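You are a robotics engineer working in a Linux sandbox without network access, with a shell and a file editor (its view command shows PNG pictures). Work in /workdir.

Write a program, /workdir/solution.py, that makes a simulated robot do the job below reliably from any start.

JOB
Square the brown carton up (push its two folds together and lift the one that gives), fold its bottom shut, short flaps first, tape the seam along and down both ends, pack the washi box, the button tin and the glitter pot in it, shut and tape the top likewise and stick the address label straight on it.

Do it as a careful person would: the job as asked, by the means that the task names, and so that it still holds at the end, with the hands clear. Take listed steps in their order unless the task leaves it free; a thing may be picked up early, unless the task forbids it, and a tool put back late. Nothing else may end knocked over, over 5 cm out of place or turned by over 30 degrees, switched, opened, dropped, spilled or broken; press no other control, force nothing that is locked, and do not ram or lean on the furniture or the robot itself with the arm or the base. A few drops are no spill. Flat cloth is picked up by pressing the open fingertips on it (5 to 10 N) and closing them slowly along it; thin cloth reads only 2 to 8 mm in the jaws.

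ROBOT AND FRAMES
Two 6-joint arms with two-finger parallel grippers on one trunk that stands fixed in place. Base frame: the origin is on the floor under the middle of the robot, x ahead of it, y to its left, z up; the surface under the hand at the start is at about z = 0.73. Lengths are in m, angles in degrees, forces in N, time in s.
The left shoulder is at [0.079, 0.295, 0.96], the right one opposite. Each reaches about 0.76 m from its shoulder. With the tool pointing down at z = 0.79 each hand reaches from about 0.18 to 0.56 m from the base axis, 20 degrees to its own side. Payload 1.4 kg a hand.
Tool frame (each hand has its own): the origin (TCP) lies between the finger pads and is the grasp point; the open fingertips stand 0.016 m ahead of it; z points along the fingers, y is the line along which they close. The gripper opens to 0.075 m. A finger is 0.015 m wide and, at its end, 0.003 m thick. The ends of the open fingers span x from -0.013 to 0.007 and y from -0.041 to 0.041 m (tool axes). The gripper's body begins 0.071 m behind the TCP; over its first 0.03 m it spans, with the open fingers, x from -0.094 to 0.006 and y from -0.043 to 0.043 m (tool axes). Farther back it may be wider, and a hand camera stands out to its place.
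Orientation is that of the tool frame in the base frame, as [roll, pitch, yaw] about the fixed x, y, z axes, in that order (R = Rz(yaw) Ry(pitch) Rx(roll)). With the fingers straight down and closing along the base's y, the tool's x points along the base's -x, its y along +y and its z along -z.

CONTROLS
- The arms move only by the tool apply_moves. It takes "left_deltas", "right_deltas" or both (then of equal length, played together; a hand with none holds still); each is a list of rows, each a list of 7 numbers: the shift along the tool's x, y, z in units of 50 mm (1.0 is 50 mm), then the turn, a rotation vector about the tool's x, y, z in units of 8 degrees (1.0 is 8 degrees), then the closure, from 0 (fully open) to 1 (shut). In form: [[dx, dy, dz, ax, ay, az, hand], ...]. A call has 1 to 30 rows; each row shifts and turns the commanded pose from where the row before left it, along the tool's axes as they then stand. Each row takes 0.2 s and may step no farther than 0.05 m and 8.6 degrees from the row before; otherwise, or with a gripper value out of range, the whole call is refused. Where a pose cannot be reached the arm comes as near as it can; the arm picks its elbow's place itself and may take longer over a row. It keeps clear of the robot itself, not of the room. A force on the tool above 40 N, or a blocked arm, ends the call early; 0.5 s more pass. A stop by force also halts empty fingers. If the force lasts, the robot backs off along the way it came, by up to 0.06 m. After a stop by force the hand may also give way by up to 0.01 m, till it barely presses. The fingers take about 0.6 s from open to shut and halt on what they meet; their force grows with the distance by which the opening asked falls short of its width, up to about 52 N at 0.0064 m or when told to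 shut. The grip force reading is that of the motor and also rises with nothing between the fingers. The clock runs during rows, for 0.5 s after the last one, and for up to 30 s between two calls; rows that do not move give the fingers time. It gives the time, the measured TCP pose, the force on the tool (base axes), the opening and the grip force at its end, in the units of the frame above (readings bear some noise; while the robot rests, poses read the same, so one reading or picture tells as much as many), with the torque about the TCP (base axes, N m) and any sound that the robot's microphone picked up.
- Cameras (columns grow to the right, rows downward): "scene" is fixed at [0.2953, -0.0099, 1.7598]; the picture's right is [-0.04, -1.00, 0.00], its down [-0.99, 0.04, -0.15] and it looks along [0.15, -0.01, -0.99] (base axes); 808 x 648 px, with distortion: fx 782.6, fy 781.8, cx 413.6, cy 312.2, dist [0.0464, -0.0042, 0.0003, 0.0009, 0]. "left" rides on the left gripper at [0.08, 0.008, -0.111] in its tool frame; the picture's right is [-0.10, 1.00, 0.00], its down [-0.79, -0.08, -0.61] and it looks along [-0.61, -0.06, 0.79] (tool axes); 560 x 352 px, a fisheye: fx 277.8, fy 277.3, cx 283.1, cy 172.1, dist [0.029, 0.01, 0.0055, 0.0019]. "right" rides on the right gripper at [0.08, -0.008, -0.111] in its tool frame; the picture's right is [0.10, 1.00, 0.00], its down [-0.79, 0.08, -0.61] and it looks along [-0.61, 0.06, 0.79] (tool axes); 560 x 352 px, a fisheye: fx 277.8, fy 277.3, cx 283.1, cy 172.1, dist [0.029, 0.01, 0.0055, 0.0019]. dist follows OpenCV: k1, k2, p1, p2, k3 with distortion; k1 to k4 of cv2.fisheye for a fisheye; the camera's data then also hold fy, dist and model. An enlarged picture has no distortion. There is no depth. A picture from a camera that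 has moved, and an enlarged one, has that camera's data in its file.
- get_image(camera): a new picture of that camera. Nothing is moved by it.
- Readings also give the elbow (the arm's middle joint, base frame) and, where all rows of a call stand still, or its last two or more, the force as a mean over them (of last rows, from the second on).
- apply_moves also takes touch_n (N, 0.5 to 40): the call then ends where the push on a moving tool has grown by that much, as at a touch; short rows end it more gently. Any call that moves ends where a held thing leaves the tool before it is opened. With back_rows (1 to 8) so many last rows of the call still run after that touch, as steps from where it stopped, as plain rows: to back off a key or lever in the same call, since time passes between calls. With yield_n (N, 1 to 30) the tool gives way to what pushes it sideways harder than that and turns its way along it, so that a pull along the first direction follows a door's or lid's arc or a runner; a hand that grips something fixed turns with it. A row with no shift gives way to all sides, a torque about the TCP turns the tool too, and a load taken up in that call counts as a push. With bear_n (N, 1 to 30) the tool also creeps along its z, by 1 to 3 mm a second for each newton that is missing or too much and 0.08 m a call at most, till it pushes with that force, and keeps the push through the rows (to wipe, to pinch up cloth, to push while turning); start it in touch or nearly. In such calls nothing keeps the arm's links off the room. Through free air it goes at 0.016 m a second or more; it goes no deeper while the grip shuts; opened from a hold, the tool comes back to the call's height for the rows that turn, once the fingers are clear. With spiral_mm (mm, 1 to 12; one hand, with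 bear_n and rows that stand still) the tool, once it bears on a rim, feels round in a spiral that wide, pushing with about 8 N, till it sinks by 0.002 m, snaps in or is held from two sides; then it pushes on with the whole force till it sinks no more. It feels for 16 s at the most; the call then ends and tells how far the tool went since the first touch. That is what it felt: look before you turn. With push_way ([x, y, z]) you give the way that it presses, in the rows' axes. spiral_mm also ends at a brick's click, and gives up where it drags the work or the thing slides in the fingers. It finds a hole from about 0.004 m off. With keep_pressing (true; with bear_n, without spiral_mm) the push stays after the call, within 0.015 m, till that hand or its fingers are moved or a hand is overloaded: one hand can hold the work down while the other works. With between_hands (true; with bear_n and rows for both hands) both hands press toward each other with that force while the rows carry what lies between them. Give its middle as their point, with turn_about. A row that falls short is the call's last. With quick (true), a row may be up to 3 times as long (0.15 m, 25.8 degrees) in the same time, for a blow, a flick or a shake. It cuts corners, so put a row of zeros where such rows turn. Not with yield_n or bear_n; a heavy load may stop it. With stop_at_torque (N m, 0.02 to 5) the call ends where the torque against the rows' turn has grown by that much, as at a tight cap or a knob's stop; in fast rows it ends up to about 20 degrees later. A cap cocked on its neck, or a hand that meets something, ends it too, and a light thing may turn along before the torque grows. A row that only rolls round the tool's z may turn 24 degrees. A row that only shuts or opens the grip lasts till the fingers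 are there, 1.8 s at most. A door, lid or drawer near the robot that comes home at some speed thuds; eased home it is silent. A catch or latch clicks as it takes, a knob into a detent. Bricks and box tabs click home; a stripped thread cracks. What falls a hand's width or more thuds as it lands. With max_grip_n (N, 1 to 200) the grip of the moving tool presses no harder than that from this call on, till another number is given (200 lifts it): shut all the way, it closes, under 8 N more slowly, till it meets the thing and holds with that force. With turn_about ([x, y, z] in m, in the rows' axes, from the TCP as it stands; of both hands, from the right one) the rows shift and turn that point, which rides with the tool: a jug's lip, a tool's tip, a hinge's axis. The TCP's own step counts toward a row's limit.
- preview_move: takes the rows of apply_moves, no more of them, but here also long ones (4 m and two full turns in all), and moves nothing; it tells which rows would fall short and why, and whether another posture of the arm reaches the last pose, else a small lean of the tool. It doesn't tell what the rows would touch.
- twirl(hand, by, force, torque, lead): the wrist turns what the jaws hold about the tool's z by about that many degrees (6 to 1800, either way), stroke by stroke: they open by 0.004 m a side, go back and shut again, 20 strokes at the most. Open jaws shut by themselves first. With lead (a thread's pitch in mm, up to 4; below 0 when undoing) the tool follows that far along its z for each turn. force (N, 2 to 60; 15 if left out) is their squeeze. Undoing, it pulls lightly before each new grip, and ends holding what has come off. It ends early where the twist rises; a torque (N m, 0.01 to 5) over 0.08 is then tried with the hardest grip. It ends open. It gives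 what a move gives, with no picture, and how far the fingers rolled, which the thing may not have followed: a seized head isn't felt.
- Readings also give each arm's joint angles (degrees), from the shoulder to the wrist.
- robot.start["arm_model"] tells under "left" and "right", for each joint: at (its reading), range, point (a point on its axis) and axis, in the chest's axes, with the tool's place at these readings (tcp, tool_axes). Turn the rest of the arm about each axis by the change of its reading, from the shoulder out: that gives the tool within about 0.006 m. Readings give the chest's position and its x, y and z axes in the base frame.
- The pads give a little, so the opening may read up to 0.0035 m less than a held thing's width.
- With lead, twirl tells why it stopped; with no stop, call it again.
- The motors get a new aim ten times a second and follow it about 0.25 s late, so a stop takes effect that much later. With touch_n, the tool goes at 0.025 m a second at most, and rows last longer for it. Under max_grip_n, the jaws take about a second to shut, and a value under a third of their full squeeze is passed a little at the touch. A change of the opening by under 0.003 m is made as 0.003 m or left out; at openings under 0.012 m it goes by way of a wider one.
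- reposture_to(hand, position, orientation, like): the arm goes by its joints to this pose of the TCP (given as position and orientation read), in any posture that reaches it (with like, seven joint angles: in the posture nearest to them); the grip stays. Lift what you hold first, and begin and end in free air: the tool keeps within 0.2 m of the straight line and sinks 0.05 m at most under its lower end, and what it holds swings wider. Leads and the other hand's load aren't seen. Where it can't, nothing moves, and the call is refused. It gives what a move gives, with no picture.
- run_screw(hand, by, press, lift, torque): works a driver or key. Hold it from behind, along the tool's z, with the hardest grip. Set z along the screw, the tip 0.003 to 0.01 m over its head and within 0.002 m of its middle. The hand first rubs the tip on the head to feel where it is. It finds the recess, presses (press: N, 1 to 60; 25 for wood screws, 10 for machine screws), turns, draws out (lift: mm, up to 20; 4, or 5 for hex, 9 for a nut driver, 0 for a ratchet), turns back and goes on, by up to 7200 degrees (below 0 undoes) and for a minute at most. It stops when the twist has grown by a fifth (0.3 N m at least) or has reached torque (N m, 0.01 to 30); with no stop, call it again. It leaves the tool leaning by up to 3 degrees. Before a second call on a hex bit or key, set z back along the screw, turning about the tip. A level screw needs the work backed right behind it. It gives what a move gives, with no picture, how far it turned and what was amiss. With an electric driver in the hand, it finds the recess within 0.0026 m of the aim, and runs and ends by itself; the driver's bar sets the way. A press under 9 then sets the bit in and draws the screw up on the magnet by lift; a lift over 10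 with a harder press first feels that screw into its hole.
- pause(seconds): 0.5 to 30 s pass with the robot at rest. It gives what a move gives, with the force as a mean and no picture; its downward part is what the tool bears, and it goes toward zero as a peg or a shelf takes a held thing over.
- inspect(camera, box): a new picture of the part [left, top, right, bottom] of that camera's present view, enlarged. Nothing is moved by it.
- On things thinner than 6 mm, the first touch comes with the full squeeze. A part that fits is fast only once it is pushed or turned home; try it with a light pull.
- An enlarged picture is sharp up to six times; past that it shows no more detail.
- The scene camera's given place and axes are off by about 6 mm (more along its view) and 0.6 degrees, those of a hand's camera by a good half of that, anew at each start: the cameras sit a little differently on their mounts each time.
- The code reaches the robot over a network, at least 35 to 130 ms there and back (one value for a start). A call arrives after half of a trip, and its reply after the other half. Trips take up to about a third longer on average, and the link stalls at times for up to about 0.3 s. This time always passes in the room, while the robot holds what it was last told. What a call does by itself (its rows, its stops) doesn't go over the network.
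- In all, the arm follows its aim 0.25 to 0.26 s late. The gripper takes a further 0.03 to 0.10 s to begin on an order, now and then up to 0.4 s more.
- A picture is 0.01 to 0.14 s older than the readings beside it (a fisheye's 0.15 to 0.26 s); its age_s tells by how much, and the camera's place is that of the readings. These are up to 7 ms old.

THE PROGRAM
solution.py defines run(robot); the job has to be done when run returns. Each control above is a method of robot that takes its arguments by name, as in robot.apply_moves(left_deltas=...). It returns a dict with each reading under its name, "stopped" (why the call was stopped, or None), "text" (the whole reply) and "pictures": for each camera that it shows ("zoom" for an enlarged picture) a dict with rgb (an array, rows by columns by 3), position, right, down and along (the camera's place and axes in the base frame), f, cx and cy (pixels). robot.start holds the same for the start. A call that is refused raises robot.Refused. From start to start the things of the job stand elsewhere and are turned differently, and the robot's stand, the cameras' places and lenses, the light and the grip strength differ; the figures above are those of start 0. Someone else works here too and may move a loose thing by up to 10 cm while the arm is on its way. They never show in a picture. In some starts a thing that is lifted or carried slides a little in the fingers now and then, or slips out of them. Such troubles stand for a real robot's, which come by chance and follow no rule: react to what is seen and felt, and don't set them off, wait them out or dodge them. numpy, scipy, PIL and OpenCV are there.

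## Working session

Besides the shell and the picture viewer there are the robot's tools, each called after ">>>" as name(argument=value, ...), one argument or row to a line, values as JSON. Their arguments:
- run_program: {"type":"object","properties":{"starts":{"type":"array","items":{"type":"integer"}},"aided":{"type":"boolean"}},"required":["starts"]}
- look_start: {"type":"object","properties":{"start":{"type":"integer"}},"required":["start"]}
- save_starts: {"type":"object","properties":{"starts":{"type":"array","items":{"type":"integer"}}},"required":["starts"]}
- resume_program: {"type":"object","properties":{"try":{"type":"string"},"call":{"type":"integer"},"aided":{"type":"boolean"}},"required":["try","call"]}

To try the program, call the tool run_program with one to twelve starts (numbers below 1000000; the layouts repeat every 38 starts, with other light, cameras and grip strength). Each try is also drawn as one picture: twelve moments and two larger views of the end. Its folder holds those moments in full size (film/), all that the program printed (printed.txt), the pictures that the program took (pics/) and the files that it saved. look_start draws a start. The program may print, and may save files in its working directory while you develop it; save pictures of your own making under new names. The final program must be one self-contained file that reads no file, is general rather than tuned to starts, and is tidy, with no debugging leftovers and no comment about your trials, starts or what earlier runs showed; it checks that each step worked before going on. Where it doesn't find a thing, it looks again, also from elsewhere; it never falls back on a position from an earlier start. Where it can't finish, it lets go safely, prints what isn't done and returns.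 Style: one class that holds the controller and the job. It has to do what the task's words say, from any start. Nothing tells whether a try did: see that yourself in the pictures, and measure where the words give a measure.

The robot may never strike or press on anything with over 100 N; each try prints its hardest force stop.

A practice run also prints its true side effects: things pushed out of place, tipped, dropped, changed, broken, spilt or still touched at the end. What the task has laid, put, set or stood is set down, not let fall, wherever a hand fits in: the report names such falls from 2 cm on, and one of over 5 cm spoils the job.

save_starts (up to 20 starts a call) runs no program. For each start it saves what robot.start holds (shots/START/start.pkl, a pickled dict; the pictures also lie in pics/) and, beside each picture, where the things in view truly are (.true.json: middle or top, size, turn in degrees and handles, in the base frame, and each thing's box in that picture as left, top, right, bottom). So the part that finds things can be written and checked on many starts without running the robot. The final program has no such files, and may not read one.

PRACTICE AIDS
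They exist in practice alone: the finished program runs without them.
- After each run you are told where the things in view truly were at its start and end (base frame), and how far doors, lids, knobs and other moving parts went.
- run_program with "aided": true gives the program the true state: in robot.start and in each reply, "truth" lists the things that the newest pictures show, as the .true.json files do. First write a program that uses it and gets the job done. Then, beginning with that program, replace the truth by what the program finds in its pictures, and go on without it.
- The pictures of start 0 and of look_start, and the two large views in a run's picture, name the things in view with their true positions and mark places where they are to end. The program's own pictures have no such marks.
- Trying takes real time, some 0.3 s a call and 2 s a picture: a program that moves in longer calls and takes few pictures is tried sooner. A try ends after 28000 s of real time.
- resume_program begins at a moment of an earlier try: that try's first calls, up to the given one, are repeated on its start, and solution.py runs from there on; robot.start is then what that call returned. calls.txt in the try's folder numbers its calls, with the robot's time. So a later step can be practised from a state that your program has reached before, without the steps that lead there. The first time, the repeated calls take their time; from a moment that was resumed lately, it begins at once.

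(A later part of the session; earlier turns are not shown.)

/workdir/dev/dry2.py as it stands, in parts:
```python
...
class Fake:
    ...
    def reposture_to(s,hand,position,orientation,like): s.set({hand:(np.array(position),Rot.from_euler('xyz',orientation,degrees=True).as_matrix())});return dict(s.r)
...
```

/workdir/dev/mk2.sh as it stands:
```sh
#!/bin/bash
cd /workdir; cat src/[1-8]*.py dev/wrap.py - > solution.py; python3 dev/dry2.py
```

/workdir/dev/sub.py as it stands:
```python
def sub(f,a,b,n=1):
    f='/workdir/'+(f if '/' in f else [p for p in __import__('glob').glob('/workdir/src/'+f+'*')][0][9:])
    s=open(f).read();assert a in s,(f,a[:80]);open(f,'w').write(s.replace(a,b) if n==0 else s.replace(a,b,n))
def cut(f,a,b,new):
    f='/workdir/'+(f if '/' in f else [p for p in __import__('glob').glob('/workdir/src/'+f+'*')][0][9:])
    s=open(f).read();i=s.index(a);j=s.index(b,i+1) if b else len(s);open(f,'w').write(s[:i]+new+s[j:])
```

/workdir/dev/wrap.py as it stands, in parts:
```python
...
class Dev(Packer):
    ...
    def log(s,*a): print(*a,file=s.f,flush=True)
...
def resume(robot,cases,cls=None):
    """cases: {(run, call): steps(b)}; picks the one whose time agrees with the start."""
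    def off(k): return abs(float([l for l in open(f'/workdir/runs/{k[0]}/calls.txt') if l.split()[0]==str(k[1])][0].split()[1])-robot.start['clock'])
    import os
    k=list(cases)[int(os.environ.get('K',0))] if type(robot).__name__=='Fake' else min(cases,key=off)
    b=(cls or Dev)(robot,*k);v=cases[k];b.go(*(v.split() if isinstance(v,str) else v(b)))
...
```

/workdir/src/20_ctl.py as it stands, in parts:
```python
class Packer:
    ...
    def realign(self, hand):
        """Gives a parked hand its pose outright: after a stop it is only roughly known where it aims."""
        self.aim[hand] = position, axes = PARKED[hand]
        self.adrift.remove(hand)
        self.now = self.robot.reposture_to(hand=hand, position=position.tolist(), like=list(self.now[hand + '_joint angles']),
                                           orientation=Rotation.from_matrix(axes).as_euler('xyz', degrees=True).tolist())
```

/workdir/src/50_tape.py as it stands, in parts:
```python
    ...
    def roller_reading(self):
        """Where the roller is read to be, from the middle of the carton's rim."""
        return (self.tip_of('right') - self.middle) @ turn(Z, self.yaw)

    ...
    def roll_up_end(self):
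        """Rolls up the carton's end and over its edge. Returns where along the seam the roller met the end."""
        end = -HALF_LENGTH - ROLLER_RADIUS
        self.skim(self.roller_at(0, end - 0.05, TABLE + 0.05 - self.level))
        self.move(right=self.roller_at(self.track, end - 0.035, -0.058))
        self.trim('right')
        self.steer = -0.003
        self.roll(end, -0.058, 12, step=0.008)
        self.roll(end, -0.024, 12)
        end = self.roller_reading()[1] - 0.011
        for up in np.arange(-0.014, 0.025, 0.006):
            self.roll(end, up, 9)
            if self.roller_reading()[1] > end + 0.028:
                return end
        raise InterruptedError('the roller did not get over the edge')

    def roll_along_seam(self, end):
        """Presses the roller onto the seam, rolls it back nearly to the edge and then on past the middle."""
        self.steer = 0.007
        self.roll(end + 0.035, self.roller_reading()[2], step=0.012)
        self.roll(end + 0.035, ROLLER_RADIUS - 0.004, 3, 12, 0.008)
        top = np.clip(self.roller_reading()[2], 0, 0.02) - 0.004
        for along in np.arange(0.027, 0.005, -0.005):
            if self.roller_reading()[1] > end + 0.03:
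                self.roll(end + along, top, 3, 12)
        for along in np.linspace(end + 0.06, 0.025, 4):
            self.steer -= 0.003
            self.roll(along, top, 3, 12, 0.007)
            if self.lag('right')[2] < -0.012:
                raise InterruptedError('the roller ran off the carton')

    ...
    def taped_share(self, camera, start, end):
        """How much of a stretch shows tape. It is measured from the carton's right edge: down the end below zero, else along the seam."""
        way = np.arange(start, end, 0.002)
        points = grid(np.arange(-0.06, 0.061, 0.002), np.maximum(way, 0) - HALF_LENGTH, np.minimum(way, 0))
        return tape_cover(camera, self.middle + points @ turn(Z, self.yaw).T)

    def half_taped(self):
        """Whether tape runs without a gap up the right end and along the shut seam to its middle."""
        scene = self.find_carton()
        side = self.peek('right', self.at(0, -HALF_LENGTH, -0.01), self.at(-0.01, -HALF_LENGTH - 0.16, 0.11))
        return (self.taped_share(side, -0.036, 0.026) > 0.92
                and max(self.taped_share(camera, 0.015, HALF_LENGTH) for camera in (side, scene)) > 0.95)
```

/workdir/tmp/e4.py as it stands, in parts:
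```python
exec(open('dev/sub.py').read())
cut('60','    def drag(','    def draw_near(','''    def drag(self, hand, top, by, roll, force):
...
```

View /workdir/tmp/m.png

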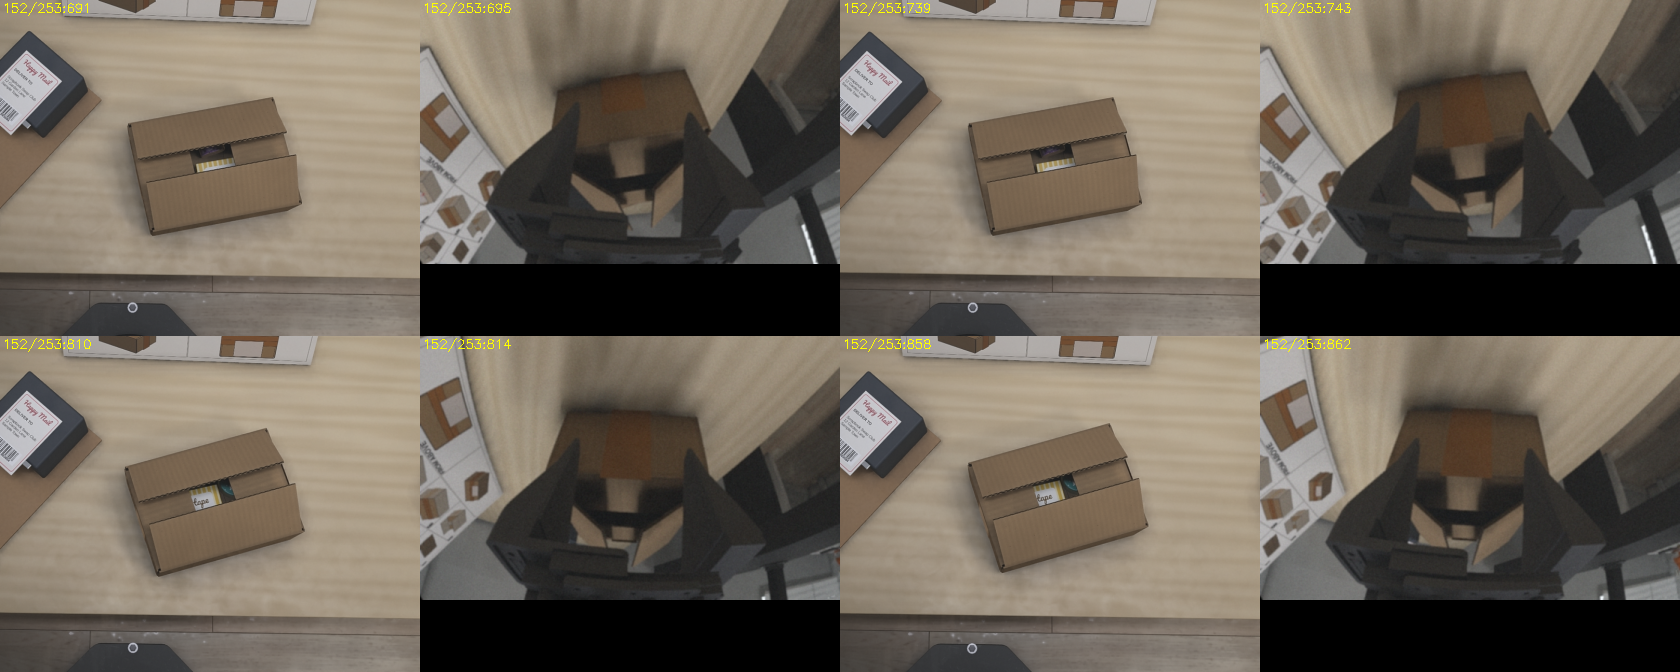

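```bash
cd /workdir; cat dev/bt.py; cat dev/wrap.py; cat dev/ds.py | head -60
```

```text
# benchmark of the goods' fit: bt.py PATTERN name
exec(open('/workdir/dev/ds.py').read())
from multiprocessing import Pool
names=[n for n in GOODS if sys.argv[2] in n];_f=fit_solids;Q=[0]
def fit_solids(*a): r=_f(*a);Q[0]=r[1];return r
def one(run):
    out=[];last=None
    for d in looks(run):
      by=set(d['by'])
      if not by&{'find_thing','take','is_packed'} or 'find_carton' in by: continue
      if 'find_thing' in by and d['cam']=='scene':
          if last==d['n']-1: last=d['n'];continue
          last=d['n']
      for n in names:
        t=d['T'].get(n);c=d['camera']
        if not t or n not in d['things']: continue
        top=np.array(t['centre'])+GOODS[n][2]/2*Z;near=d['things'][n][0]
        if 'is_packed' in by and d['cam']=='right' and 'find_thing' not in by: a=(np.r_[d['middle'][:2],FLOOR+GOODS[n][2]],HALF_LENGTH,True);k='in'
        elif 'take' in by: a=(near,.12);k='take'
        else: a=(near,.25);k=c.get('model','scene')[:5]
        if k=='scene' and d['middle'] is not None and np.linalg.norm((d['middle']-top)[:2])<.11 or np.linalg.norm((a[0]-top)[:2])>a[1] or k=='take' and np.linalg.norm((d['pose'][d['cam']][0]-top)[:2])>.05: continue
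        r=fit_thing(c,n,*a);e=np.linalg.norm((r.top-top)[:2])*1000 if r else 999;y=abs(wrap(r.yaw-t['yaw'],180)) if r and n[0]=='w' else 0
        bad=e>25 or y>8
        out.append((d['name'],k,round(e),round(y),round(float(Q[0]),2),crop(overlay(c,[cuboid(*r)]) if r else c['rgb'],c,[cuboid(top,0,(.1,.1,.03))]) if bad else None))
    return out
R=sum(Pool(2).map(one,[os.path.basename(p) for p in sorted(glob.glob('/workdir/data/'+sys.argv[1]))],1),[])
for k in sorted({r[1] for r in R}):
    G=[r for r in R if r[1]==k and r[-1] is None]
    if G: print(k,len(G),'mm',np.percentile([r[2] for r in G],[50,90]),'deg',np.percentile([r[3] for r in G],[50,90]),'Q',np.percentile([r[4] for r in G],[0,10,50]))
B=[r for r in R if r[-1] is not None];print(len(B));B=list({(r[0].split(':')[0],r[1]):r for r in B}.values());print([r[:5] for r in B])
if B: show([r[-1] for r in B[:16]],8,170,[r[0] for r in B])

# ---------------------------------------------------------------- dev
import pickle, glob, copy
np.set_printoptions(precision=3,suppress=True,linewidth=220)
Gun.__reduce__=Block.__reduce__=lambda g:(tuple,(list(g),))
class Proxy:
    def __init__(s,robot,dev): s._r=robot;s._d=dev;s.start=robot.start;s.Refused=robot.Refused
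    def __getattr__(s,k):
        f=getattr(s._r,k)
        def call(**kw):
            r=f(**kw);s._d.n+=1;s._d.after(k,kw,r);s._d.save();return r
        return call
SKIP={'robot','now','f','sf','n','start'}
class Dev(Packer):
    aided=True
    def __init__(s,robot,run=None,call=0,old=False):
        s.n=call;ME[:]=[s];s._lf=open('looks.pkl','wb');s.f=open('log.txt','w');s.sf=open('state.pkl','wb');s.truth={};s.watch=True
        for t in robot.start.get('truth',[]): s.truth[t['name']]=t
        Packer.__init__(s,Proxy(robot,s))
        if run:
            f=open(glob.glob(f'/workdir/runs/{run}/state.pkl')[0],'rb');now=s.truth
            if 1:
                try:
                    while True:
                        n,d,r=pickle.load(f)
                        if n==call: s.__dict__.update(d);st=r
                except EOFError: pass
            if hasattr(s,'things'): s.things={n:Block(*q) for n,q in s.things.items()}
            for k in('gun','gun_rest','gun_home'):
                g=getattr(s,k,None)
                if g: setattr(s,k,gun_at(*g[0][:2],*g[1:]))
            s.truth.update(now if type(robot).__name__!='Fake' else {})
            if type(robot).__name__=='Fake': robot.set(s.aim);s.now=dict(robot.r)
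    def save(s):
        pickle.dump((s.n,{k:({n:tuple(q) for n,q in v.items()} if k=='things' else v) for k,v in s.__dict__.items() if k not in SKIP and not k.startswith('_') and not callable(v)},{k:v for k,v in s.now.items() if k not in('pictures','text','truth','arm_model')}),s.sf);s.sf.flush()
    def log(s,*a): print(*a,file=s.f,flush=True)
    def after(s,name,kw,r):
        for t in r.get('truth',[]): s.truth[t['name']]=t
        s._last=r.get('truth',[])
        if name in('get_image','inspect') and not s.fake(): s.note(name,kw,r)
        if name=='reposture_to': return s.log(f'{s.n:3d} {name}',r['text'][:150].replace('\n',' '))
        if name!='apply_moves': return s.log(f'{s.n:3d} {name}',*[v for v in kw.values()])
        import sys
        f=sys._getframe(2)
        while f.f_code.co_name in('play','move','swing','shift','grip','trim','through','lift'): last=f.f_code.co_name;f=f.f_back
        s.now=r
        for h in HANDS:
            if h+'_deltas' not in kw: continue
            p,R=s.pose(h);t=p+R@s.pivot[h];a=s.goal[h]
            s.log(f"{s.n:3d} {r['clock']:.0f} {f.f_code.co_name[:9]}:{last[:2]} {h[0]}",np.round(t*1000).astype(int),'e',np.round((t-a[0]-a[1]@s.pivot[h])*1000).astype(int),np.round(turn_vector(R@a[1].T)).astype(int),'F',np.round(r[h+'_contact_force']).astype(int),'o',round(r[h+'_opening']*1000),'m',round(margin(h,*s.aim[h])),r['stopped'] or '',*[f'{k[:70]}:{str(v)[:90]}' for k,v in r.items() if k not in('stopped','text','clock','truth','pictures','arm_model') and not k.startswith(('left_','right_','chest')) and 'allow' not in k and 'so far' not in k])
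        if s.watch and 'truth' in r: s.angles()
    def angles(s):
        T=s.truth;n=lambda k:round(T.get('brown carton '+k,{}).get('now',-999));t=T.get('brown carton',{})
        line=' '.join(map(str,['      wall',n('left wall'),'B',[n(k+' bottom flap') for k in('left','right','front','back')],'T',[n(k+' top flap') for k in('left','right','front','back')],T.get('brown carton inside',{}).get('top'),t.get('yaw'),t.get('tilt')])).replace(', ',',')
        if line!=getattr(s,'_line',''): s.log(line);s._line=line
    def fake(s): return type(s.robot._r).__name__=='Fake'
    def note(s,name,kw,r):
        import sys
        f=sys._getframe(2);names=[]
        while f and len(names)<6: names.append(f.f_code.co_name);f=f.f_back
        names=[n for n in names if n not in('look','glance','call','after','<lambda>','views','search')]
        pickle.dump(dict(n=s.n,by=names,cam=kw.get('camera'),kind=name,truth=r.get('truth'),all=copy.deepcopy(s.truth),pose={h:s.pose(h) for h in HANDS},opening={h:s.now[h+'_opening'] for h in HANDS},
            **{k:getattr(s,k,None) for k in('middle','yaw','place','gun','level','flaps','hold','wood','eye_error','label')},things={n:tuple(q) for n,q in s.things.items()}),s._lf);s._lf.flush()
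    def true_rim(s,z):
        c=[];T={t['name']:t for t in s._last};ref=s.truth['brown carton inside']['top'] if 'brown carton inside' in T else None
        if 'brown carton inside' in T: t=T['brown carton inside'];c=[(np.array(t['top']),t['yaw'])]
        W={n:np.array(t['centre']) for n,t in T.items() if n=='brown carton' or n.startswith('brown') and(n.endswith('wall') or n.endswith('flap'))}
        if ref is None: ref=np.mean(list(W.values()),0)
        for n,t in T.items():
            if n=='brown carton': yaw=t['yaw'];d=0.0817*turn(Z,yaw)@Y
            elif n.startswith('brown') and n.endswith('wall'):
                v=np.array(t['centre'])-t['pivot'];yaw=np.degrees(np.arctan2(v[1],v[0]));d=turn(Z,yaw)@Y*(0.0817 if 'back' in n else 0.1117);yaw+=0 if 'back' in n else 90
            else: continue
            c.append((min((np.array(t['centre'])+k*d for k in(1,-1)),key=lambda p:np.linalg.norm((p-ref)[:2])),yaw))
        if not c:
            for n,t in T.items():
                if n.endswith('flap') and('front' in n or 'back' in n) and t['pivot'][2]>z-0.02:
                    v=np.array(t['centre'])-t['pivot'];d=unit(v*[1,1,0]);c.append((np.array(t['pivot'])+0.0817*d,np.degrees(np.arctan2(d[1],d[0]))+90))
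        y0=c[0][1];return np.r_[np.mean([p for p,_ in c],0)[:2],z],wrap(y0+np.mean([wrap(y-y0,180) for _,y in c])+90,180)
    def seen(s): return {t['name']:t for t in getattr(s,'_last',[])}
    def find_carton(s,*levels):
        if s.fake():
            s.park();c=s.look();first=not hasattr(s,'level');s.level=levels[-1] if levels else s.level;t=s.truth.get('brown carton',{'centre':[.45,-.1],'yaw':-90})
            if s.level==LYING: s.middle,s.yaw=(np.r_[t['centre'][:2],TABLE],t['yaw']+90) if not hasattr(s,'_slid') else (s._slid,0)
            else: s.middle=np.r_[(s.place if levels==(LYING,UPENDED) else s.things['carton'].top)[:2],s.level]
            s.shear=90;s.flaps=np.array([60,60,60,60.]) if hasattr(s,'_folded') else np.array([60,60,0,0.])*hasattr(s,'_short');s.things['carton']=carton_block(s.middle,s.yaw,s.shear,s.flaps);return c
        c=Packer.find_carton(s,*levels);T=s.seen();e=''
        try:
            if s.level==LYING: t=T['brown carton'];m,y=np.array(t['centre']),t['yaw']+90
            else: m,y=s.true_rim(s.level)
            e=f'err {mm(s.middle-m)[:2]} {wrap(s.yaw-y,180):.1f}'
        except Exception: pass
        s.log('      carton',{LYING:'L',UPENDED:'B',UPRIGHT:'T'}[s.level],mm(s.middle)[:2],round(s.yaw),round(s.shear),s.flaps.astype(int),e);s.angles();return c
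    def slide_flat(s,p): Packer.slide_flat(s,p);s._slid=p
    def fold_near_flap_first(s): Packer.fold_near_flap_first(s);s._folded=1
    def turn_over(s,*a): Packer.turn_over(s,*a);s.__dict__.pop('_folded',0);s.__dict__.pop('_short',0)
    def fold_flaps(s): Packer.fold_flaps(s);setattr(s,'_short' if abs(s.yaw)<45 else '_folded',1)
    def slide(s,place,by):
        a=Packer.slide(s,place,by)
        if s.fake(): s.yaw=wrap(s.yaw+a,180)
        return a
    def calibrate(s):
        Packer.calibrate(s);s.log('      eye',mm(s.eye_error),'edge',s.edge)
        if s.fake(): s.eye_error*=0
    def roll_up_end(s):
        try: return Packer.roll_up_end(s)
        except InterruptedError:
            if s.fake(): return -0.125
            raise
    def insist(s,what,step,*a):
        def st():
            try: step()
            except InterruptedError as e: s.log('      trouble',what,str(e)[:70]);raise
        Packer.insist(s,what,st,*a)
    def half_taped(s):
        COVER.clear();r=Packer.half_taped(s) or s.fake();s.log('      taped',r,COVER,mm(s.track));return r
    def find_label(s):
        if s.fake(): t=s.truth['address label'];s.search=lambda *a:(np.r_[t['centre'][:2],LABEL_HEIGHT],t['yaw'])
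        Packer.find_label(s);t=s.seen().get('address label');s.log('      label',mm(s.label[0])[:2],round(s.label[1]),Q,*(('err',mm(s.label[0]-t['centre']),round(wrap(s.label[1]-t['yaw']),1)) if t else ()))
    def find_thing(s,n):
        if s.fake():
            if not hasattr(s,'place'): t=s.truth[n];s.things[n]=Block(np.r_[t['centre'][:2],MAT+GOODS[n][2]],t['yaw'],GOODS[n])
        else: Packer.find_thing(s,n)
    def is_packed(s,n):
        r=Packer.is_packed(s,n) or s.fake();s.log('      packed',n,r);return r
    def drag(s,h,top,by,*a): s._by=by;s.log('      drag',h,mm(top),mm(by),*a);Packer.drag(s,h,top,by,*a)
    def draw_near(s,name,*a):
        s.log('      draw near',name,mm(s.things[name].top),round(s.things[name].yaw));Packer.draw_near(s,name,*a)
        if s.fake(): t=s.things[name];s.things[name]=s.resting(t,t.top+.7*s._by);print('draw',name,mm(s.things[name].top))
    def plan_label(s,*a):
        r=Packer.plan_label(s,*a);t=(r[0][0],*map(int,r[0][1:]),mm(r[1])[:2],np.round(r[2]));s.log('      label plan',*t)
        if s.fake(): print('label',*t)
        return r
    def recover(s): s.log('      recover');Packer.recover(s)
    def go(s,*steps):
        try:
            for k in steps: getattr(s,k)() if isinstance(k,str) else k()
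            s.park()
        except (RuntimeError,InterruptedError) as e: print('STOP',str(e)[:100]);s.recover()
        except Exception as e:
            import traceback;s.log(traceback.format_exc());print('CRASH',repr(e)[:150],traceback.extract_tb(e.__traceback__)[-1][1:3])
    def onward(s,first):
        A='prepare open_carton close_bottom turn_carton_over pack_goods close_top stick_label put_gun_back'.split();return A[A.index(first):]
def resume(robot,cases,cls=None):
    """cases: {(run, call): steps(b)}; picks the one whose time agrees with the start."""
    def off(k): return abs(float([l for l in open(f'/workdir/runs/{k[0]}/calls.txt') if l.split()[0]==str(k[1])][0].split()[1])-robot.start['clock'])
    import os
    k=list(cases)[int(os.environ.get('K',0))] if type(robot).__name__=='Fake' else min(cases,key=off)
    b=(cls or Dev)(robot,*k);v=cases[k];b.go(*(v.split() if isinstance(v,str) else v(b)))
mm=lambda v:np.round(np.array(v)*1000).astype(int)
Q=0;COVER=[];ME=[]
def _wrap():
    g=globals();f0,f1,f2,f3=fit_solids,fit_thing,fit_label,tape_cover
    def solids(*a): r=f0(*a);g['Q']=round(float(r[1]),2);return r
    def thing(c,n,near,reach,*a):
        s=ME[0]
        if s.fake(): return s.things[n]
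        b=f1(c,n,near,reach,*a);t=s.seen().get(n);s.log('      thing',n[:6],c.get('model','scene')[:5],b and mm(b.top)[:2],Q,*(('err',b and mm(b.top-t['centre']-GOODS[n][2]/2*Z),b and n[0]=='w' and round(wrap(b.yaw-t['yaw'],180)) or '',t.get('tilt') or '') if t else ()));return b
    def label(c,m,y):
        s=ME[0]
        if s.fake(): return m[0],y
        r=f2(c,m,y);m=m[0];t=s.seen().get('address label');s.log('      LABEL',r and (mm(r[0]-m)[:2],round(r[1]-y,1)),Q,*(('true',mm(t['centre']-m),round(wrap(t['yaw']-y,180),1),t.get('tilt')) if t else ()));return r
    def held(c,m,y,l,f=fit_held_carton):
        s=ME[0]
        if s.fake(): return m,y
        r=f(c,m,y,l);e=''
        try: t=s.true_rim(l);e=f'err {mm(r[0]-t[0])[:2]} {wrap(r[1]-t[1],180):.1f}'
        except Exception: pass
        s.log('      held',mm(r[0]-m)[:2],round(r[1]-y,1),e);return r
    g['fit_held_carton']=held
    def gun(c,e,f=fit_gun):
        s=ME[0]
        if s.fake(): t=s.truth.get('red tape gun',{});return e if s.gun_home else gun_at(*t['handles'][0][:2],t['yaw']) if 'handles' in t else gun_at(0.456,-0.455,-21)
        r=f(c,e);t=s.seen().get('red tape gun',{})
        s.log('      gun',*((r.stance,mm(r.handle)[:2],round(r.yaw)) if r else ('None',)),*((('err',mm(r.handle-t['handles'][0]),round(wrap(r.yaw-t['yaw']))) if r else ('true',mm(t['handles'][0]),t['yaw']))+(t.get('tilt'),) if 'handles' in t else ()))
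        if getattr(s,'cheat',0) and 'handles' in t:
            k=t.get('tilt',0);T=gun_at(*t['handles'][0][:2],t['yaw'],'flat' if k<45 else 'flipped' if k>135 else 'on its nose')
            if not r or np.linalg.norm(r.handle-T.handle)>.04 or abs(wrap(r.yaw-T.yaw))>15 or r.stance[:3]!=T.stance[:3]: s.log('      gun CHEAT');return T
        return r
    g['fit_gun']=gun
    def cover(c,p): r=f3(c,p);COVER.append(round(float(r),2));return r
    g.update(fit_solids=solids,fit_thing=thing,fit_label=label,tape_cover=cover)
_wrap()
# dataset access: for d in looks('076*','find_carton'): d['camera'] (developed), d['T'] (truth by name)
import sys,glob,pickle,os,json,time
sys.path.insert(0,'/workdir/dev');import cam
from PIL import Image
for _f in sorted(glob.glob('/workdir/src/1*.py')): exec(open(_f).read())
np.set_printoptions(precision=3,suppress=True,linewidth=200)
def records(run):
    f=open(run+'/looks.pkl','rb');R=[]
    try:
        while True: R.append(pickle.load(f))
    except EOFError: pass
    P=sorted(glob.glob(run+'/*.png'),key=lambda p:int(os.path.basename(p).split('_')[0]))
    for d,p in zip(R,P[len(P)-len(R):]): d['file']=p;d['run']=os.path.basename(run);d['T']={t['name']:t for t in d['truth'] or []};d['name']=d['run'].replace('_start','/')+':'+str(d['n'])
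    return R
def looks(pattern='*',by=None):
    for run in sorted(glob.glob('/workdir/data/'+pattern)):
        R=records(run);W={}
        for d in R:
            if by and not any(b in list(dict.fromkeys(d['by']))[:2] for b in by.split()): continue
            k=d['cam']
            if k not in W: W[k]=(d.get('wood') or {}).get(k)
            if W[k] is None: W[k]=table_tint(cam.load(R[0]['file'] if k=='scene' else f'{run}/000_{k}.png'))
            c=cam.load(d['file']);c['position']=c['position']-(d.get('eye_error') if k=='scene' and d.get('eye_error') is not None else 0);c['tints']=tints(c['rgb'])-W[k];d['camera']=c
            yield d
def draw(c,parts,color=(0,255,0),im=None):
    im=c['rgb'].copy() if im is None else im
    for p in parts: cv2.polylines(im,[cv2.convexHull((project(c,p)*16).astype(np.int32))],True,color,1,cv2.LINE_AA,4)
    return im
def crop(im,c,parts,pad=25):
    u=project(c,np.vstack(parts));m=(u.min(0)+u.max(0))/2;h=(u.max(0)-u.min(0)).max()/2+pad
    return cv2.getRectSubPix(im,(int(2*h),int(2*h)),tuple(map(float,m)))
def show(ims,cols=5,w=380,names=None):
    ims=[cv2.resize(i,(w,int(w*i.shape[0]/i.shape[1])),interpolation=cv2.INTER_AREA) for i in ims];h=max(i.shape[0] for i in ims)
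    W=np.zeros((h*((len(ims)+cols-1)//cols),w*cols,3),np.uint8)
    for k,i in enumerate(ims):
        if names: cv2.putText(i,names[k],(2,12),0,0.42,(255,255,0))
        W[k//cols*h:k//cols*h+i.shape[0],k%cols*w:k%cols*w+w]=i
    Image.fromarray(W).save('/workdir/tmp/m.png')
def true_rim(T,z):
    c=[];ref=T['brown carton inside']['top'] if 'brown carton inside' in T else None
    if 'brown carton inside' in T: t=T['brown carton inside'];c=[(np.array(t['top']),t['yaw'])]
    W={n:np.array(t['centre']) for n,t in T.items() if n=='brown carton' or n.startswith('brown') and(n.endswith('wall') or n.endswith('flap'))}
    if ref is None: ref=np.mean(list(W.values()),0)
    for n,t in T.items():
        if n=='brown carton': yaw=t['yaw'];d=0.0817*turn(Z,yaw)@Y
        elif n.startswith('brown') and n.endswith('wall'):
            v=np.array(t['centre'])-t['pivot'];yaw=np.degrees(np.arctan2(v[1],v[0]));d=turn(Z,yaw)@Y*(0.0817 if 'back' in n else 0.1117);yaw+=0 if 'back' in n else 90
        else: continue
        c.append((min((np.array(t['centre'])+k*d for k in(1,-1)),key=lambda p:np.linalg.norm((p-ref)[:2])),yaw))
    if not c: return np.full(3,np.nan),np.nan
    return np.r_[np.mean([p for p,_ in c],0)[:2],z],wrap(c[0][1]+90,180)
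def overlay(c,parts,col=(0,255,0),im=None):
    im=c['rgb'].copy() if im is None else im;im[cv2.morphologyEx(render(c,parts),cv2.MORPH_GRADIENT,np.ones((2,2)))>0]=col;return im
def board(d):
    t=d['all']['address label'];return [cuboid(np.r_[t['centre'][:2],MAT]+turn(Z,t['yaw'])@[0,-0.072,0],t['yaw'],(.2,.35,.006))]
def shot(s,k='scene'):
    c=cam.load(f'/workdir/shots/{s}/pics/000_{k}.png');c['tints']=tints(c['rgb'])-table_tint(c)
    return c,{t['name']:t for q in('left','right','scene') for t in json.load(open(f'/workdir/shots/{s}/pics/000_{q}.true.json'))['things']},{t['name'] for t in json.load(open(f'/workdir/shots/{s}/pics/000_{k}.true.json'))['things']}
def states(run):
    f=open(glob.glob(f'/workdir/runs/{run}/state.pkl')[0],'rb');R={}
```

```bash
cd /workdir; ls runs | tail -5; ls data | wc -l; grep -h -B1 "taped True" runs/152*/printed.txt | grep -v "^--" | head -12 | cut -c1-260; cat dev/sm dev/lg2
```

```text
152_start249
152_start250
152_start251
152_start252
152_start253
194
#!/bin/bash
# summary of a run's log: dev/sm 076_start13 [pattern]
cd /workdir; sed 's/\[ */[/g; s/  */ /g; s/-999/?/g; s/array//g; s/np.float64//g' runs/$1/log.txt | grep -E "${2:-^ (carton|trouble|held|eye|gun|taped|thing|packed|recover|draw|label|LABEL)|stopped|out of|leant}" | grep -v "recover:" | cut -c1-${3:-170}
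#!/bin/bash
# dev/lg2 RUN FROM TO [width]
cd /workdir; sed 's/\[ */[/g; s/  */ /g; s/-999/?/g; s/^ //' runs/$1/log.txt | awk -v a=$2 -v b=$3 '$1~/^[0-9]+$/{p=($1>=a&&$1<=b)} p' | cut -c1-${4:-125}
```

```bash
cd /workdir; cat > tmp/tp.py <<'E'
import glob,re,collections
rows=[]
for f in sorted(glob.glob('runs/1[3-5]*/log.txt')):
    last=None;tr=None
    for l in open(f):
        l=re.sub(r'\s+',' ',l).replace('[ ','[')
        if l.startswith(' carton '): last=l
        if l.startswith(' wall '): tr=l
        if l.startswith(' taped True'):
            fl=list(map(int,re.findall(r'\[([^\]]*)\]',last)[1].split()))
            cov=eval(re.findall(r'\[[^\]]*\]',l)[0])
            rows.append((f.split('/')[1],last.split()[1],fl,cov,tr[:50]))
print(len(rows))
print(collections.Counter(min(r[2][2:])//5*5 for r in rows))
for r in rows:
    if min(r[2][2:])<80 or r[3][-1]<0.6: print(r)
E
python3 tmp/tp.py
```

```text
197
Counter({90: 78, 85: 59, 80: 48, 75: 6, 50: 3, 70: 2, 65: 1})
('131_start180', 'T', [90, 90, 90, 66], [1.0, 1.0, 1.0], ' wall 92 B [90,90,90,90] T [90,90,90,90] [0.468,-0')
('131_start181', 'T', [90, 90, 74, 90], [1.0, 1.0, 1.0], ' wall 88 B [90,90,90,90] T [90,90,90,90] [0.447,-0')
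('131_start183', 'T', [90, 90, 78, 90], [1.0, 1.0, 1.0], ' wall 88 B [90,90,90,90] T [90,90,90,90] [0.474,-0')
('136_start189', 'B', [90, 90, 74, 90], [1.0, 1.0, 1.0], ' wall 90 B [101,91,90,90] T [1,0,1,0] [0.42,-0.155')
('136_start199', 'T', [90, 90, 76, 90], [1.0, 1.0, 1.0], ' wall 91 B [90,90,90,90] T [90,90,90,90] [0.488,-0')
('138_start175', 'B', [90, 90, 78, 86], [1.0, 1.0, 1.0], ' wall 88 B [102,90,87,90] T [1,0,0,0] [0.463,-0.20')
('138_start186', 'B', [88, 88, 54, 52], [1.0, 0.96, 0.0], ' wall 88 B [102,94,54,53] T [0,0,0,2] [0.458,-0.14')
('152_start246', 'T', [90, 90, 76, 84], [1.0, 1.0, 1.0], ' wall 88 B [90,90,90,90] T [90,90,90,90] [0.479,-0')
('152_start246', 'T', [90, 90, 76, 90], [1.0, 1.0, 1.0], ' wall 88 B [90,90,90,90] T [90,90,90,90] [0.482,-0')
('152_start247', 'T', [90, 90, 78, 90], [1.0, 1.0, 1.0], ' wall 88 B [90,90,90,90] T [90,90,90,90] [0.488,-0')
('152_start253', 'T', [88, 90, 52, 54], [1.0, 1.0, 0.0], ' wall 88 B [90,90,90,90] T [89,89,53,53] [0.462,-0')
('152_start253', 'T', [88, 90, 52, 54], [1.0, 1.0, 0.0], ' wall 88 B [90,90,90,90] T [89,89,53,53] [0.475,-0')
```

```bash
cd /workdir; dev/sm 152_start253 | sed -n '1,200p' | grep -nE "eye|trouble|held|taped" | cut -c1-120; dev/lg2 152_start253 655 690 130
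```

```text
3: eye [7 -3 0] edge 0.30800000000000016
24: held [10 2] 0.3 err [-3 -9] 1.8
27: taped False [0.35] 0
30: held [11 0] 0.3 err [-3 -9] 2.0
33: taped False [0.74] 0
36: held [18 4] 0.5 err [-2 -10] 1.7
39: taped True [1.0, 0.98, 1.0] 12
45: held [19 -3] 0.3 err [-2 -8] 1.8
48: taped True [1.0, 1.0, 1.0] 12
70:502 877 take:sh l [530 260 816] e [5 0 -4] [0 -1 0] F [0 0 1] o 20 m 13 stopped in row 5 (left hand): the held thing 
104: held [0 -2] -0.3 err [-3 -10] -1.1
106:684 1227 skim:mo r [614 -598 827] e [121 -273 43] [105 51 -106] F [0 0 -1] o 0 m 43 stopped in row 1 (right hand): t
107: trouble taping stopped in row 1 (right hand): the held thing left the tool; the comma
110: taped False [0.26] 12
113: held [0 -2] 0.0 err [-4 -10] -1.2
115: trouble taping the roller did not get over the edge
118: taped True [1.0, 1.0, 0.0] 12
124: held [0 -1] -0.4 err [-1 -11] -1.9
126: trouble taping the roller did not get over the edge
129: taped False [1.0, 0.94, 0.0] 12
132: held [7 -8] -0.6 err [-2 -10] -1.4
134: trouble taping the roller did not get over the edge
137: taped True [1.0, 1.0, 0.0] 12
157: trouble sticking the label on a pose was out of reach
182: trouble sticking the label on a pose was out of reach
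655 1180 park:sw l [286 288 1041] e [7 -1 1] [-1 -1 0] F [1 -1 2] o 0 m 25 
655 1180 park:sw r [9 -600 1042] e [1 -4 2] [0 -1 0] F [0 -3 2] o 0 m 32 
656 inspect scene [232, 112, 782, 580]
carton T [460 -145] 2 90 [88 90 52 54] err [-4 -7] -0.9
657 1184 slide:sw l [453 3 899] e [-1 4 -2] [1 0 0] F [-5 2 0] o 0 m 60 
657 1184 slide:sw r [465 -296 893] e [-1 -3 1] [-1 0 0] F [-5 4 0] o 0 m 30 
658 1186 slide:mo l [453 -3 804] e [-1 5 0] [1 0 0] F [0 0 3] o 0 m 60 
658 1186 slide:mo r [461 -288 797] e [-5 -1 1] [0 1 0] F [-1 0 2] o 0 m 46 
659 1186 slide:tr l [457 -8 805] e [2 0 1] [0 0 0] F [0 1 4] o 0 m 60 
659 1186 slide:tr r [467 -286 795] e [1 0 -1] [0 0 0] F [-5 2 1] o 0 m 46 
660 1188 slide:mo l [457 -40 800] e [1 6 -4] [1 0 0] F [-6 8 3] o 0 m 63 
660 1188 slide:mo r [465 -256 790] e [1 -7 -5] [-1 0 0] F [3 -8 0] o 0 m 47 
wall 88 B [90,90,90,90] T [89,89,53,52] [0.462,-0.142,0.738] 92.0 90
661 1190 slide:th l [424 -21 798] e [2 -1 -6] [0 1 1] F [4 -3 -2] o 0 m 62 
661 1190 slide:th r [499 -285 795] e [5 -1 0] [-1 -1 -1] F [-5 2 1] o 0 m 44 
wall 88 B [90,90,90,90] T [89,89,53,52] [0.461,-0.145,0.738] 101.0 90
662 1191 slide:mo l [428 -21 899] e [7 -6 -1] [-1 -1 1] F [0 -1 -3] o 0 m 64 
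662 1191 slide:mo r [501 -288 887] e [6 1 -5] [0 -1 -1] F [1 1 -3] o 0 m 41 
663 1195 park:sw l [286 285 1041] e [7 -4 1] [-1 -1 0] F [2 -1 1] o 0 m 25 
663 1195 park:sw r [11 -599 1044] e [3 -3 4] [-1 0 1] F [0 -1 2] o 0 m 32 
664 inspect scene [226, 109, 777, 577]
carton T [460 -151] 12 90 [88 90 52 54] err [-3 -7] -0.5
665 1200 travel:sw r [414 -635 886] e [-3 -2 1] [0 0 -1] F [-4 6 -1] o 74 m 20 
666 1201 travel:mo r [411 -631 869] e [-5 2 1] [0 1 0] F [2 0 1] o 74 m 24 
667 pause 0.5
668 get_image right
gun flat [388 -650] 24 err [9 -13 0] -1 0
669 1207 park:sw r [9 -595 1040] e [2 1 0] [1 0 2] F [0 -2 2] o 74 m 32 
670 inspect scene [227, 108, 777, 575]
carton T [460 -151] 11 90 [88 90 52 54] err [-3 -7] -0.6
671 1210 hold_down:sw l [445 -80 930] e [-1 2 -1] [1 1 1] F [0 -1 2] o 75 m 49 
671 1210 hold_down:sw r [9 -595 1040] e [1 0 0] [1 0 1] F [0 -3 2] o 74 m 32 
672 1212 hold_down:mo l [444 -80 891] e [-1 3 0] [1 1 0] F [-1 0 2] o 75 m 57 
673 1212 hold_down:tr l [447 -83 891] e [1 -1 0] [0 0 0] F [-3 1 1] o 75 m 58 
674 1214 hold_down:mo l [447 -87 866] e [1 -4 5] [-1 0 -1] F [-2 2 7] o 75 m 62 
wall 88 B [90,90,90,90] T [89,89,67,73] [0.461,-0.145,0.738] 101.0 90
675 1215 hold_down:mo l [443 -87 842] e [-3 -5 11] [-2 1 -1] F [-8 9 30] o 74 m 63 
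wall 88 B [90,90,90,90] T [90,90,81,90] [0.461,-0.145,0.738] 101.0 90
676 inspect scene [295, 162, 712, 517]
held [0 -2] -0.3 err [-3 -10] -1.1
677 1218 travel:sw r [423 -634 884] e [-2 -1 -1] [-1 0 2] F [-3 5 -1] o 74 m 15 
wall 88 B [90,90,90,90] T [90,90,81,90] [0.462,-0.145,0.738] 101.0 90
678 1220 travel:mo r [420 -631 819] e [-5 3 2] [0 1 0] F [0 0 0] o 74 m 15 
679 1220 grip_gun:tr r [425 -635 817] e [0 -1 0] [-1 0 0] F [-1 2 2] o 74 m 15 
680 get_image right
gun flat [379 -656] 22 err [0 -19 0] -3 0
681 1223 grip_gun:mo r [417 -642 738] e [1 -1 1] [0 0 0] F [-1 1 4] o 74 m 14 
682 1224 grip_gun:gr r [418 -643 737] e [2 -2 0] [0 -1 0] F [-3 5 3] o 22 m 14 
683 1226 take_gun:sh r [425 -644 791] e [9 -3 4] [0 -3 0] F [1 -1 -2] o 24 m 14 
684 1227 skim:mo r [614 -598 827] e [121 -273 43] [105 51 -106] F [0 0 -1] o 0 m 43 stopped in row 1 (right hand): the held thing 
wall 88 B [90,90,90,90] T [90,90,80,90] [0.462,-0.146,0.738] 101.0 90
trouble taping stopped in row 1 (right hand): the held thing left the tool; the comma
recover
685 1228 recover:li l [453 -94 917] e [7 -11 26] [-5 -1 -1] F [4 -3 -1] o 75 m 57 
685 1228 recover:li r [621 -599 903] e [6 -1 16] [0 -3 0] F [1 -1 -2] o 0 m 15 
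wall 88 B [90,90,90,90] T [89,89,53,53] [0.462,-0.146,0.738] 101.0 90
686 1229 rise:li l [452 -88 964] e [6 -6 26] [-5 -1 -1] F [-1 0 -1] o 75 m 47 
687 1230 rise:li r [431 -641 884] e [4 -2 -1] [0 -1 0] F [1 -2 -2] o 0 m 15 
688 1233 park:sw l [292 295 1037] e [12 6 -3] [-5 -1 -2] F [3 -1 3] o 75 m 25 
688 1233 park:sw r [10 -593 1039] e [2 3 -1] [1 -1 -1] F [1 -3 2] o 0 m 32 
689 reposture_to clock: 1234.1 left_position: [0.2732, 0.2855, 1.0535] left_orientation: [-179.3, 35.3, 175.8] left_contact_force:
690 reposture_to clock: 1234.8 left_position: [0.2728, 0.2884, 1.0537] left_orientation: [179.9, 35.4, 176.4] left_contact_force: 
```

```bash
cd /workdir; dev/lg2 152_start253 712 734 130 | cut -c1-100; grep -h "roll:mo" runs/152_start250/log.txt | sed 's/\[ */[/g; s/  */ /g' | tail -20 | head -12 | cut -c1-100;  grep -h "held\|wall" runs/152_start250/log.txt | grep -B1 held | tail -2
```

```text
712 get_image right
gun flat [383 -671] 25 err [-1 -17 0] -3 0
713 1271 grip_gun:mo r [423 -655 738] e [4 -1 1] [0 0 0] F [-1 -2 5] o 75 m 19 
714 1272 grip_gun:gr r [423 -654 736] e [4 -1 -1] [0 -1 0] F [-2 2 2] o 22 m 19 
715 1274 take_gun:sh r [422 -657 783] e [3 -4 -4] [-1 0 0] F [1 -1 -7] o 22 m 19 
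716 1279 skim:mo r [489 -320 781] e [-5 6 -3] [1 2 -1] F [6 -2 -6] o 22 m 43 
717 1280 roll_up_e:mo r [494 -303 772] e [-8 6 -1] [1 1 1] F [-1 0 0] o 22 m 45 
718 1281 roll_up_e:tr r [502 -308 772] e [-1 1 -1] [0 0 0] F [-5 3 -4] o 22 m 46 
719 1284 roll:mo r [492 -258 782] e [-1 17 9] [3 0 2] F [6 -12 -4] o 22 m 39 heard:rip
720 1286 roll:mo r [494 -258 813] e [0 17 6] [3 -1 2] F [2 -8 -8] o 22 m 39 heard:rip, snap, rip
721 1287 roll:mo r [495 -258 823] e [4 11 6] [2 -1 1] F [2 -6 -9] o 22 m 43 
722 1288 roll:mo r [495 -259 829] e [4 11 6] [2 -1 1] F [2 -6 -8] o 22 m 43 heard:rip
723 1289 roll:mo r [494 -258 834] e [4 11 5] [2 -1 1] F [3 -5 -9] o 22 m 43 
724 1290 roll:mo r [494 -259 841] e [5 11 6] [2 -1 1] F [2 -5 -6] o 22 m 43 
725 1291 roll:mo r [492 -254 850] e [3 16 9] [3 -1 1] F [2 -6 -8] o 22 m 43 
726 1292 roll:mo r [489 -255 852] e [0 15 5] [3 0 1] F [2 -5 -9] o 22 m 43 
727 1292 roll:mo r [489 -254 858] e [-1 15 5] [3 0 1] F [2 -6 -8] o 22 m 43 
trouble taping the roller did not get over the edge
recover
728 1294 recover:li l [447 -87 889] e [1 -4 -2] [-1 0 0] F [0 -1 -2] o 75 m 57 
728 1294 recover:li r [490 -265 916] e [0 5 3] [1 0 1] F [1 -1 -7] o 22 m 50 
wall 88 B [90,90,90,90] T [89,89,53,53] [0.462,-0.146,0.738] 101.0 90
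729 1298 recover:sw r [605 -587 867] e [2 1 8] [-1 -1 1] F [-4 6 -3] o 22 m 17 heard:snap
730 1300 skim:mo r [417 -632 782] e [2 1 0] [1 0 1] F [3 -6 -7] o 22 m 17 
731 1301 lay_gun:tr r [416 -634 784] e [1 0 2] [0 0 0] F [3 -7 -6] o 22 m 16 
732 1303 lay_gun:mo r [417 -635 749] e [2 -2 7] [-1 -1 0] F [-1 2 0] o 22 m 16 
733 1304 lay_gun:mo r [419 -637 742] e [5 -4 6] [-1 -2 0] F [-3 6 2] o 22 m 16 
734 1306 lay_gun:gr r [417 -636 740] e [2 -2 3] [-1 -1 0] F [-3 6 3] o 75 m 16 
649 1152 roll:mo r [485 -200 837] e [2 11 4] [2 -1 1] F [0 -1 3] o 22 m 51 heard:rip
650 1153 roll:mo r [477 -176 838] e [4 7 4] [1 -1 1] F [4 -2 7] o 22 m 48 heard:rip
651 1155 roll:mo r [468 -150 838] e [6 6 5] [1 -1 1] F [4 -2 7] o 22 m 45 heard:rip
652 1157 roll:mo r [459 -121 838] e [6 8 5] [1 -2 1] F [2 -3 5] o 22 m 43 heard:rip
715 1282 roll:mo r [515 -262 780] e [-1 16 7] [2 -1 2] F [5 -11 -4] o 22 m 37 heard:rip, snap, rip
716 1284 roll:mo r [518 -262 813] e [2 17 6] [2 -2 2] F [3 -8 -8] o 22 m 37 heard:snap, rip, rip
717 1285 roll:mo r [519 -262 824] e [6 12 7] [2 -2 2] F [3 -6 -8] o 22 m 40 
718 1286 roll:mo r [518 -263 830] e [6 12 7] [2 -2 2] F [2 -5 -6] o 22 m 40 
719 1287 roll:mo r [487 -223 850] e [-24 52 21] [9 3 4] F [2 0 -4] o 22 m 40 heard:rip
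720 1288 roll:mo r [518 -234 852] e [2 4 2] [1 -1 0] F [0 -1 -7] o 22 m 53 
721 1290 roll:mo r [517 -229 842] e [1 8 3] [1 0 0] F [0 -2 8] o 22 m 54 heard:rip
722 1291 roll:mo r [516 -235 842] e [2 11 4] [2 0 0] F [-1 1 4] o 22 m 53 
805 1459 skim:mo r [ 503 -482  782] e [ 2 -7 -1] [ 0 -1  3] F [1 0 0] o 0 m 69 stopped in row 7 (right hand): the held thing left the tool; the commanded pose is now the measured one stopped in row 7 (right hand):the held thing left the tool; the commanded pose is now the measured one
      trouble moving the tape gun stopped in row 7 (right hand): the held thing left the tool; the comma
```

```bash
cd /workdir; cat > tmp/tp2.py <<'E'
import glob,re,collections
rows=[]
for f in sorted(glob.glob('runs/1[3-5]*/log.txt')):
    cur=None;lev='B'
    for l in open(f):
        l=re.sub(r'\s+',' ',l).replace('[ ','[')
        if l.startswith(' carton '): lev=l.split()[1]
        if l.startswith(' wall '): tr=l
        if l.startswith(' held'):
            B,T=[eval(x) for x in re.findall(r'\[[^\]]*\]',tr)[:2]]
            cur=dict(run=f.split('/')[1],lev=lev,fl=(B if lev=='B' else T)[2:],n=0,tr='',z=[])
        if cur and ' roll:mo' in l: cur['z'].append(list(map(int,re.findall(r'\[([^\]]*)\]',l)[0].split())))
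        if cur and l.startswith(' trouble'): cur['tr']=l[16:50]
        if cur and l.startswith(' taped'):
            cur['ok']='True' in l;cur['cov']=re.findall(r'\[[^\]]*\]',l)[0];rows.append(cur);cur=None
print(len(rows))
by=collections.defaultdict(list)
for r in rows: by[r['lev'],min(90,min(r['fl']))//2*2].append(r['ok'])
for k in sorted(by): print(k,len(by[k]),sum(by[k]))
print(collections.Counter(r['tr'] for r in rows))
for r in rows:
    if 'get over' in r['tr'] or min(r['fl'])<84: print(r['run'],r['lev'],r['fl'],r['ok'],r['cov'],r['tr'][:25],[z[2] for z in r['z'][2:9]])
E
python3 tmp/tp2.py
```

```text
248
('B', 36) 5 0
('B', 38) 2 0
('B', 42) 1 0
('B', 80) 1 1
('B', 84) 1 0
('B', 86) 17 11
('B', 88) 15 10
('B', 90) 102 84
('T', 80) 2 1
('T', 82) 2 1
('T', 84) 5 5
('T', 86) 9 8
('T', 88) 11 11
('T', 90) 75 65
Counter({'': 232, 'stopped in row 1 (right hand): the': 4, 'the roller did not get over the ed': 3, 'stopped in row 18 (right hand): th': 2, 'stopped in row 19 (right hand): th': 1, 'the roller ran off the carton ': 1, 'stopped in row 13 (right hand): th': 1, 'stopped in row 1 (left hand): the ': 1, 'stopped in row 10 (right hand): th': 1, 'stopped in row 8 (right hand): the': 1, 'stopped in row 10 (left hand): the': 1})
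136_start184 B [76, 43] False [0.45] the roller ran off the ca [901, 906, 920, 923, 930, 937, 944]
136_start184 B [90, 37] False [0.45]  [921, 923, 916, 914, 915, 914, 915]
136_start184 B [90, 38] False [0.42]  [912, 913, 931, 931, 915, 914, 914]
136_start184 B [90, 37] False [0.45]  [906, 921, 924, 916, 915, 915, 915]
136_start184 B [90, 38] False [0.42]  [899, 905, 927, 928, 916, 915, 915]
136_start184 B [90, 37] False [0.42]  [897, 904, 926, 925, 913, 911, 911]
136_start184 B [90, 37] False [0.45]  [900, 903, 922, 940, 940, 917, 915]
136_start184 B [90, 37] False [0.42]  [898, 903, 928, 928, 916, 914, 915]
138_start201 T [82, 90] True [1.0, 1.0, 1.0]  [822, 828, 834, 839, 859, 858, 838]
146_start232 B [90, 80] True [1.0, 1.0, 1.0]  [912, 914, 931, 932, 911, 908, 907]
152_start253 T [81, 90] False [0.26] stopped in row 1 (right h []
152_start253 T [81, 90] True [1.0, 1.0, 0.0] the roller did not get ov [823, 829, 834, 841, 850, 852, 858]
152_start253 T [90, 83] False [1.0, 0.94, 0.0] the roller did not get ov [821, 826, 832, 839, 850, 851, 856]
152_start253 T [90, 85] True [1.0, 1.0, 0.0] the roller did not get ov [819, 825, 831, 837, 843, 851, 856]
```

```bash
cd /workdir; cat >> tmp/tp2.py <<'E'
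print()
import numpy as np
H=collections.defaultdict(list)
for r in rows:
    z=np.array(r['z'])
    if len(z)<4: continue
    j=[i for i in range(2,len(z)) if z[i,1]>z[1,1]+15]
    if j: H[r['run'],r['lev']].append(int(z[j[0]-1,2]-(911 if r['lev']=='B' else 831)))
print(np.percentile(sum(H.values(),[]),[0,5,25,50,75,95,99,100]))
print({k:v for k,v in H.items() if max(v)>8})
E
python3 tmp/tp2.py | tail -2; ls runs/152_start253/film | tr '\n' ' '
```

```text
[-23.   -21.    -7.     0.     6.    12.    15.62  26.  ]
{('131_start172', 'B'): [19, 5], ('131_start174', 'T'): [11, 1], ('131_start176', 'B'): [6, -4, 10], ('131_start176', 'T'): [12, 11], ('131_start180', 'B'): [8, 1, 11], ('131_start180', 'T'): [10, 10], ('131_start181', 'B'): [5, 13], ('131_start182', 'T'): [5, 11], ('131_start183', 'T'): [12, 12], ('136_start184', 'B'): [26, -15, 2, -5, -6, -7, 11, -8], ('136_start197', 'T'): [13, -1], ('136_start198', 'T'): [10, 5], ('138_start193', 'B'): [1, 10, 5], ('138_start201', 'T'): [-2, 8, 10], ('138_start218', 'B'): [12, 2], ('138_start218', 'T'): [15, 11], ('138_start225', 'B'): [-1, 11], ('146_start233', 'T'): [13, 9], ('146_start235', 'B'): [10, -3, 2], ('146_start235', 'T'): [13, 9], ('146_start236', 'B'): [-5, 14], ('152_start244', 'B'): [9, -2, 6], ('152_start244', 'T'): [10, 10, 5, 14], ('152_start245', 'B'): [-7, 0, 7, 13], ('152_start248', 'B'): [11, 2], ('152_start250', 'B'): [9, -6], ('152_start253', 'B'): [16, 9, 9, 10]}
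00_0s.png 01_49s.png 02_101s.png 03_188s.png 04_309s.png 05_476s.png 06_725s.png 07_895s.png 08_1111s.png 09_1371s.png 10_1694s.png 11_2048s.png 
```

```bash
cd /workdir; cp -r src src_ctx23; cat > tmp/e.py <<'E'
exec(open('dev/sub.py').read())
sub('50','np.arange(-0.014, 0.025, 0.006)','np.arange(-0.014, 0.045, 0.006)')
sub('50','np.clip(self.roller_reading()[2], 0, 0.02)','np.clip(self.roller_reading()[2], 0, 0.025)')
sub('50','''        return (self.taped_share(side, -0.036, 0.026) > 0.92
''','''        return (self.flaps[2:].min() > 60 and self.taped_share(side, -0.036, 0.026) > 0.92
''')
sub('20','''        self.now = self.robot.reposture_to(hand=hand, position=position.tolist(), like=list(self.now[hand + '_joint angles']),
                                           orientation=Rotation.from_matrix(axes).as_euler('xyz', degrees=True).tolist())''','''        with suppress(self.robot.Refused):
            self.now = self.robot.reposture_to(hand=hand, position=position.tolist(), like=list(self.now[hand + '_joint angles']),
                                               orientation=Rotation.from_matrix(axes).as_euler('xyz', degrees=True).tolist())''')
E
python3 tmp/e.py; dev/mk2.sh <<'E'
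def run(robot): resume(robot,{('152_start253',690):'tape stick_label put_gun_back'})
E
```

```text
close call 705 row 13 of 14 15 mm
label left 0 0 20 -1 [ 458 -150] [215.   1.  70.]
dry ok 200 calls 381 s
```

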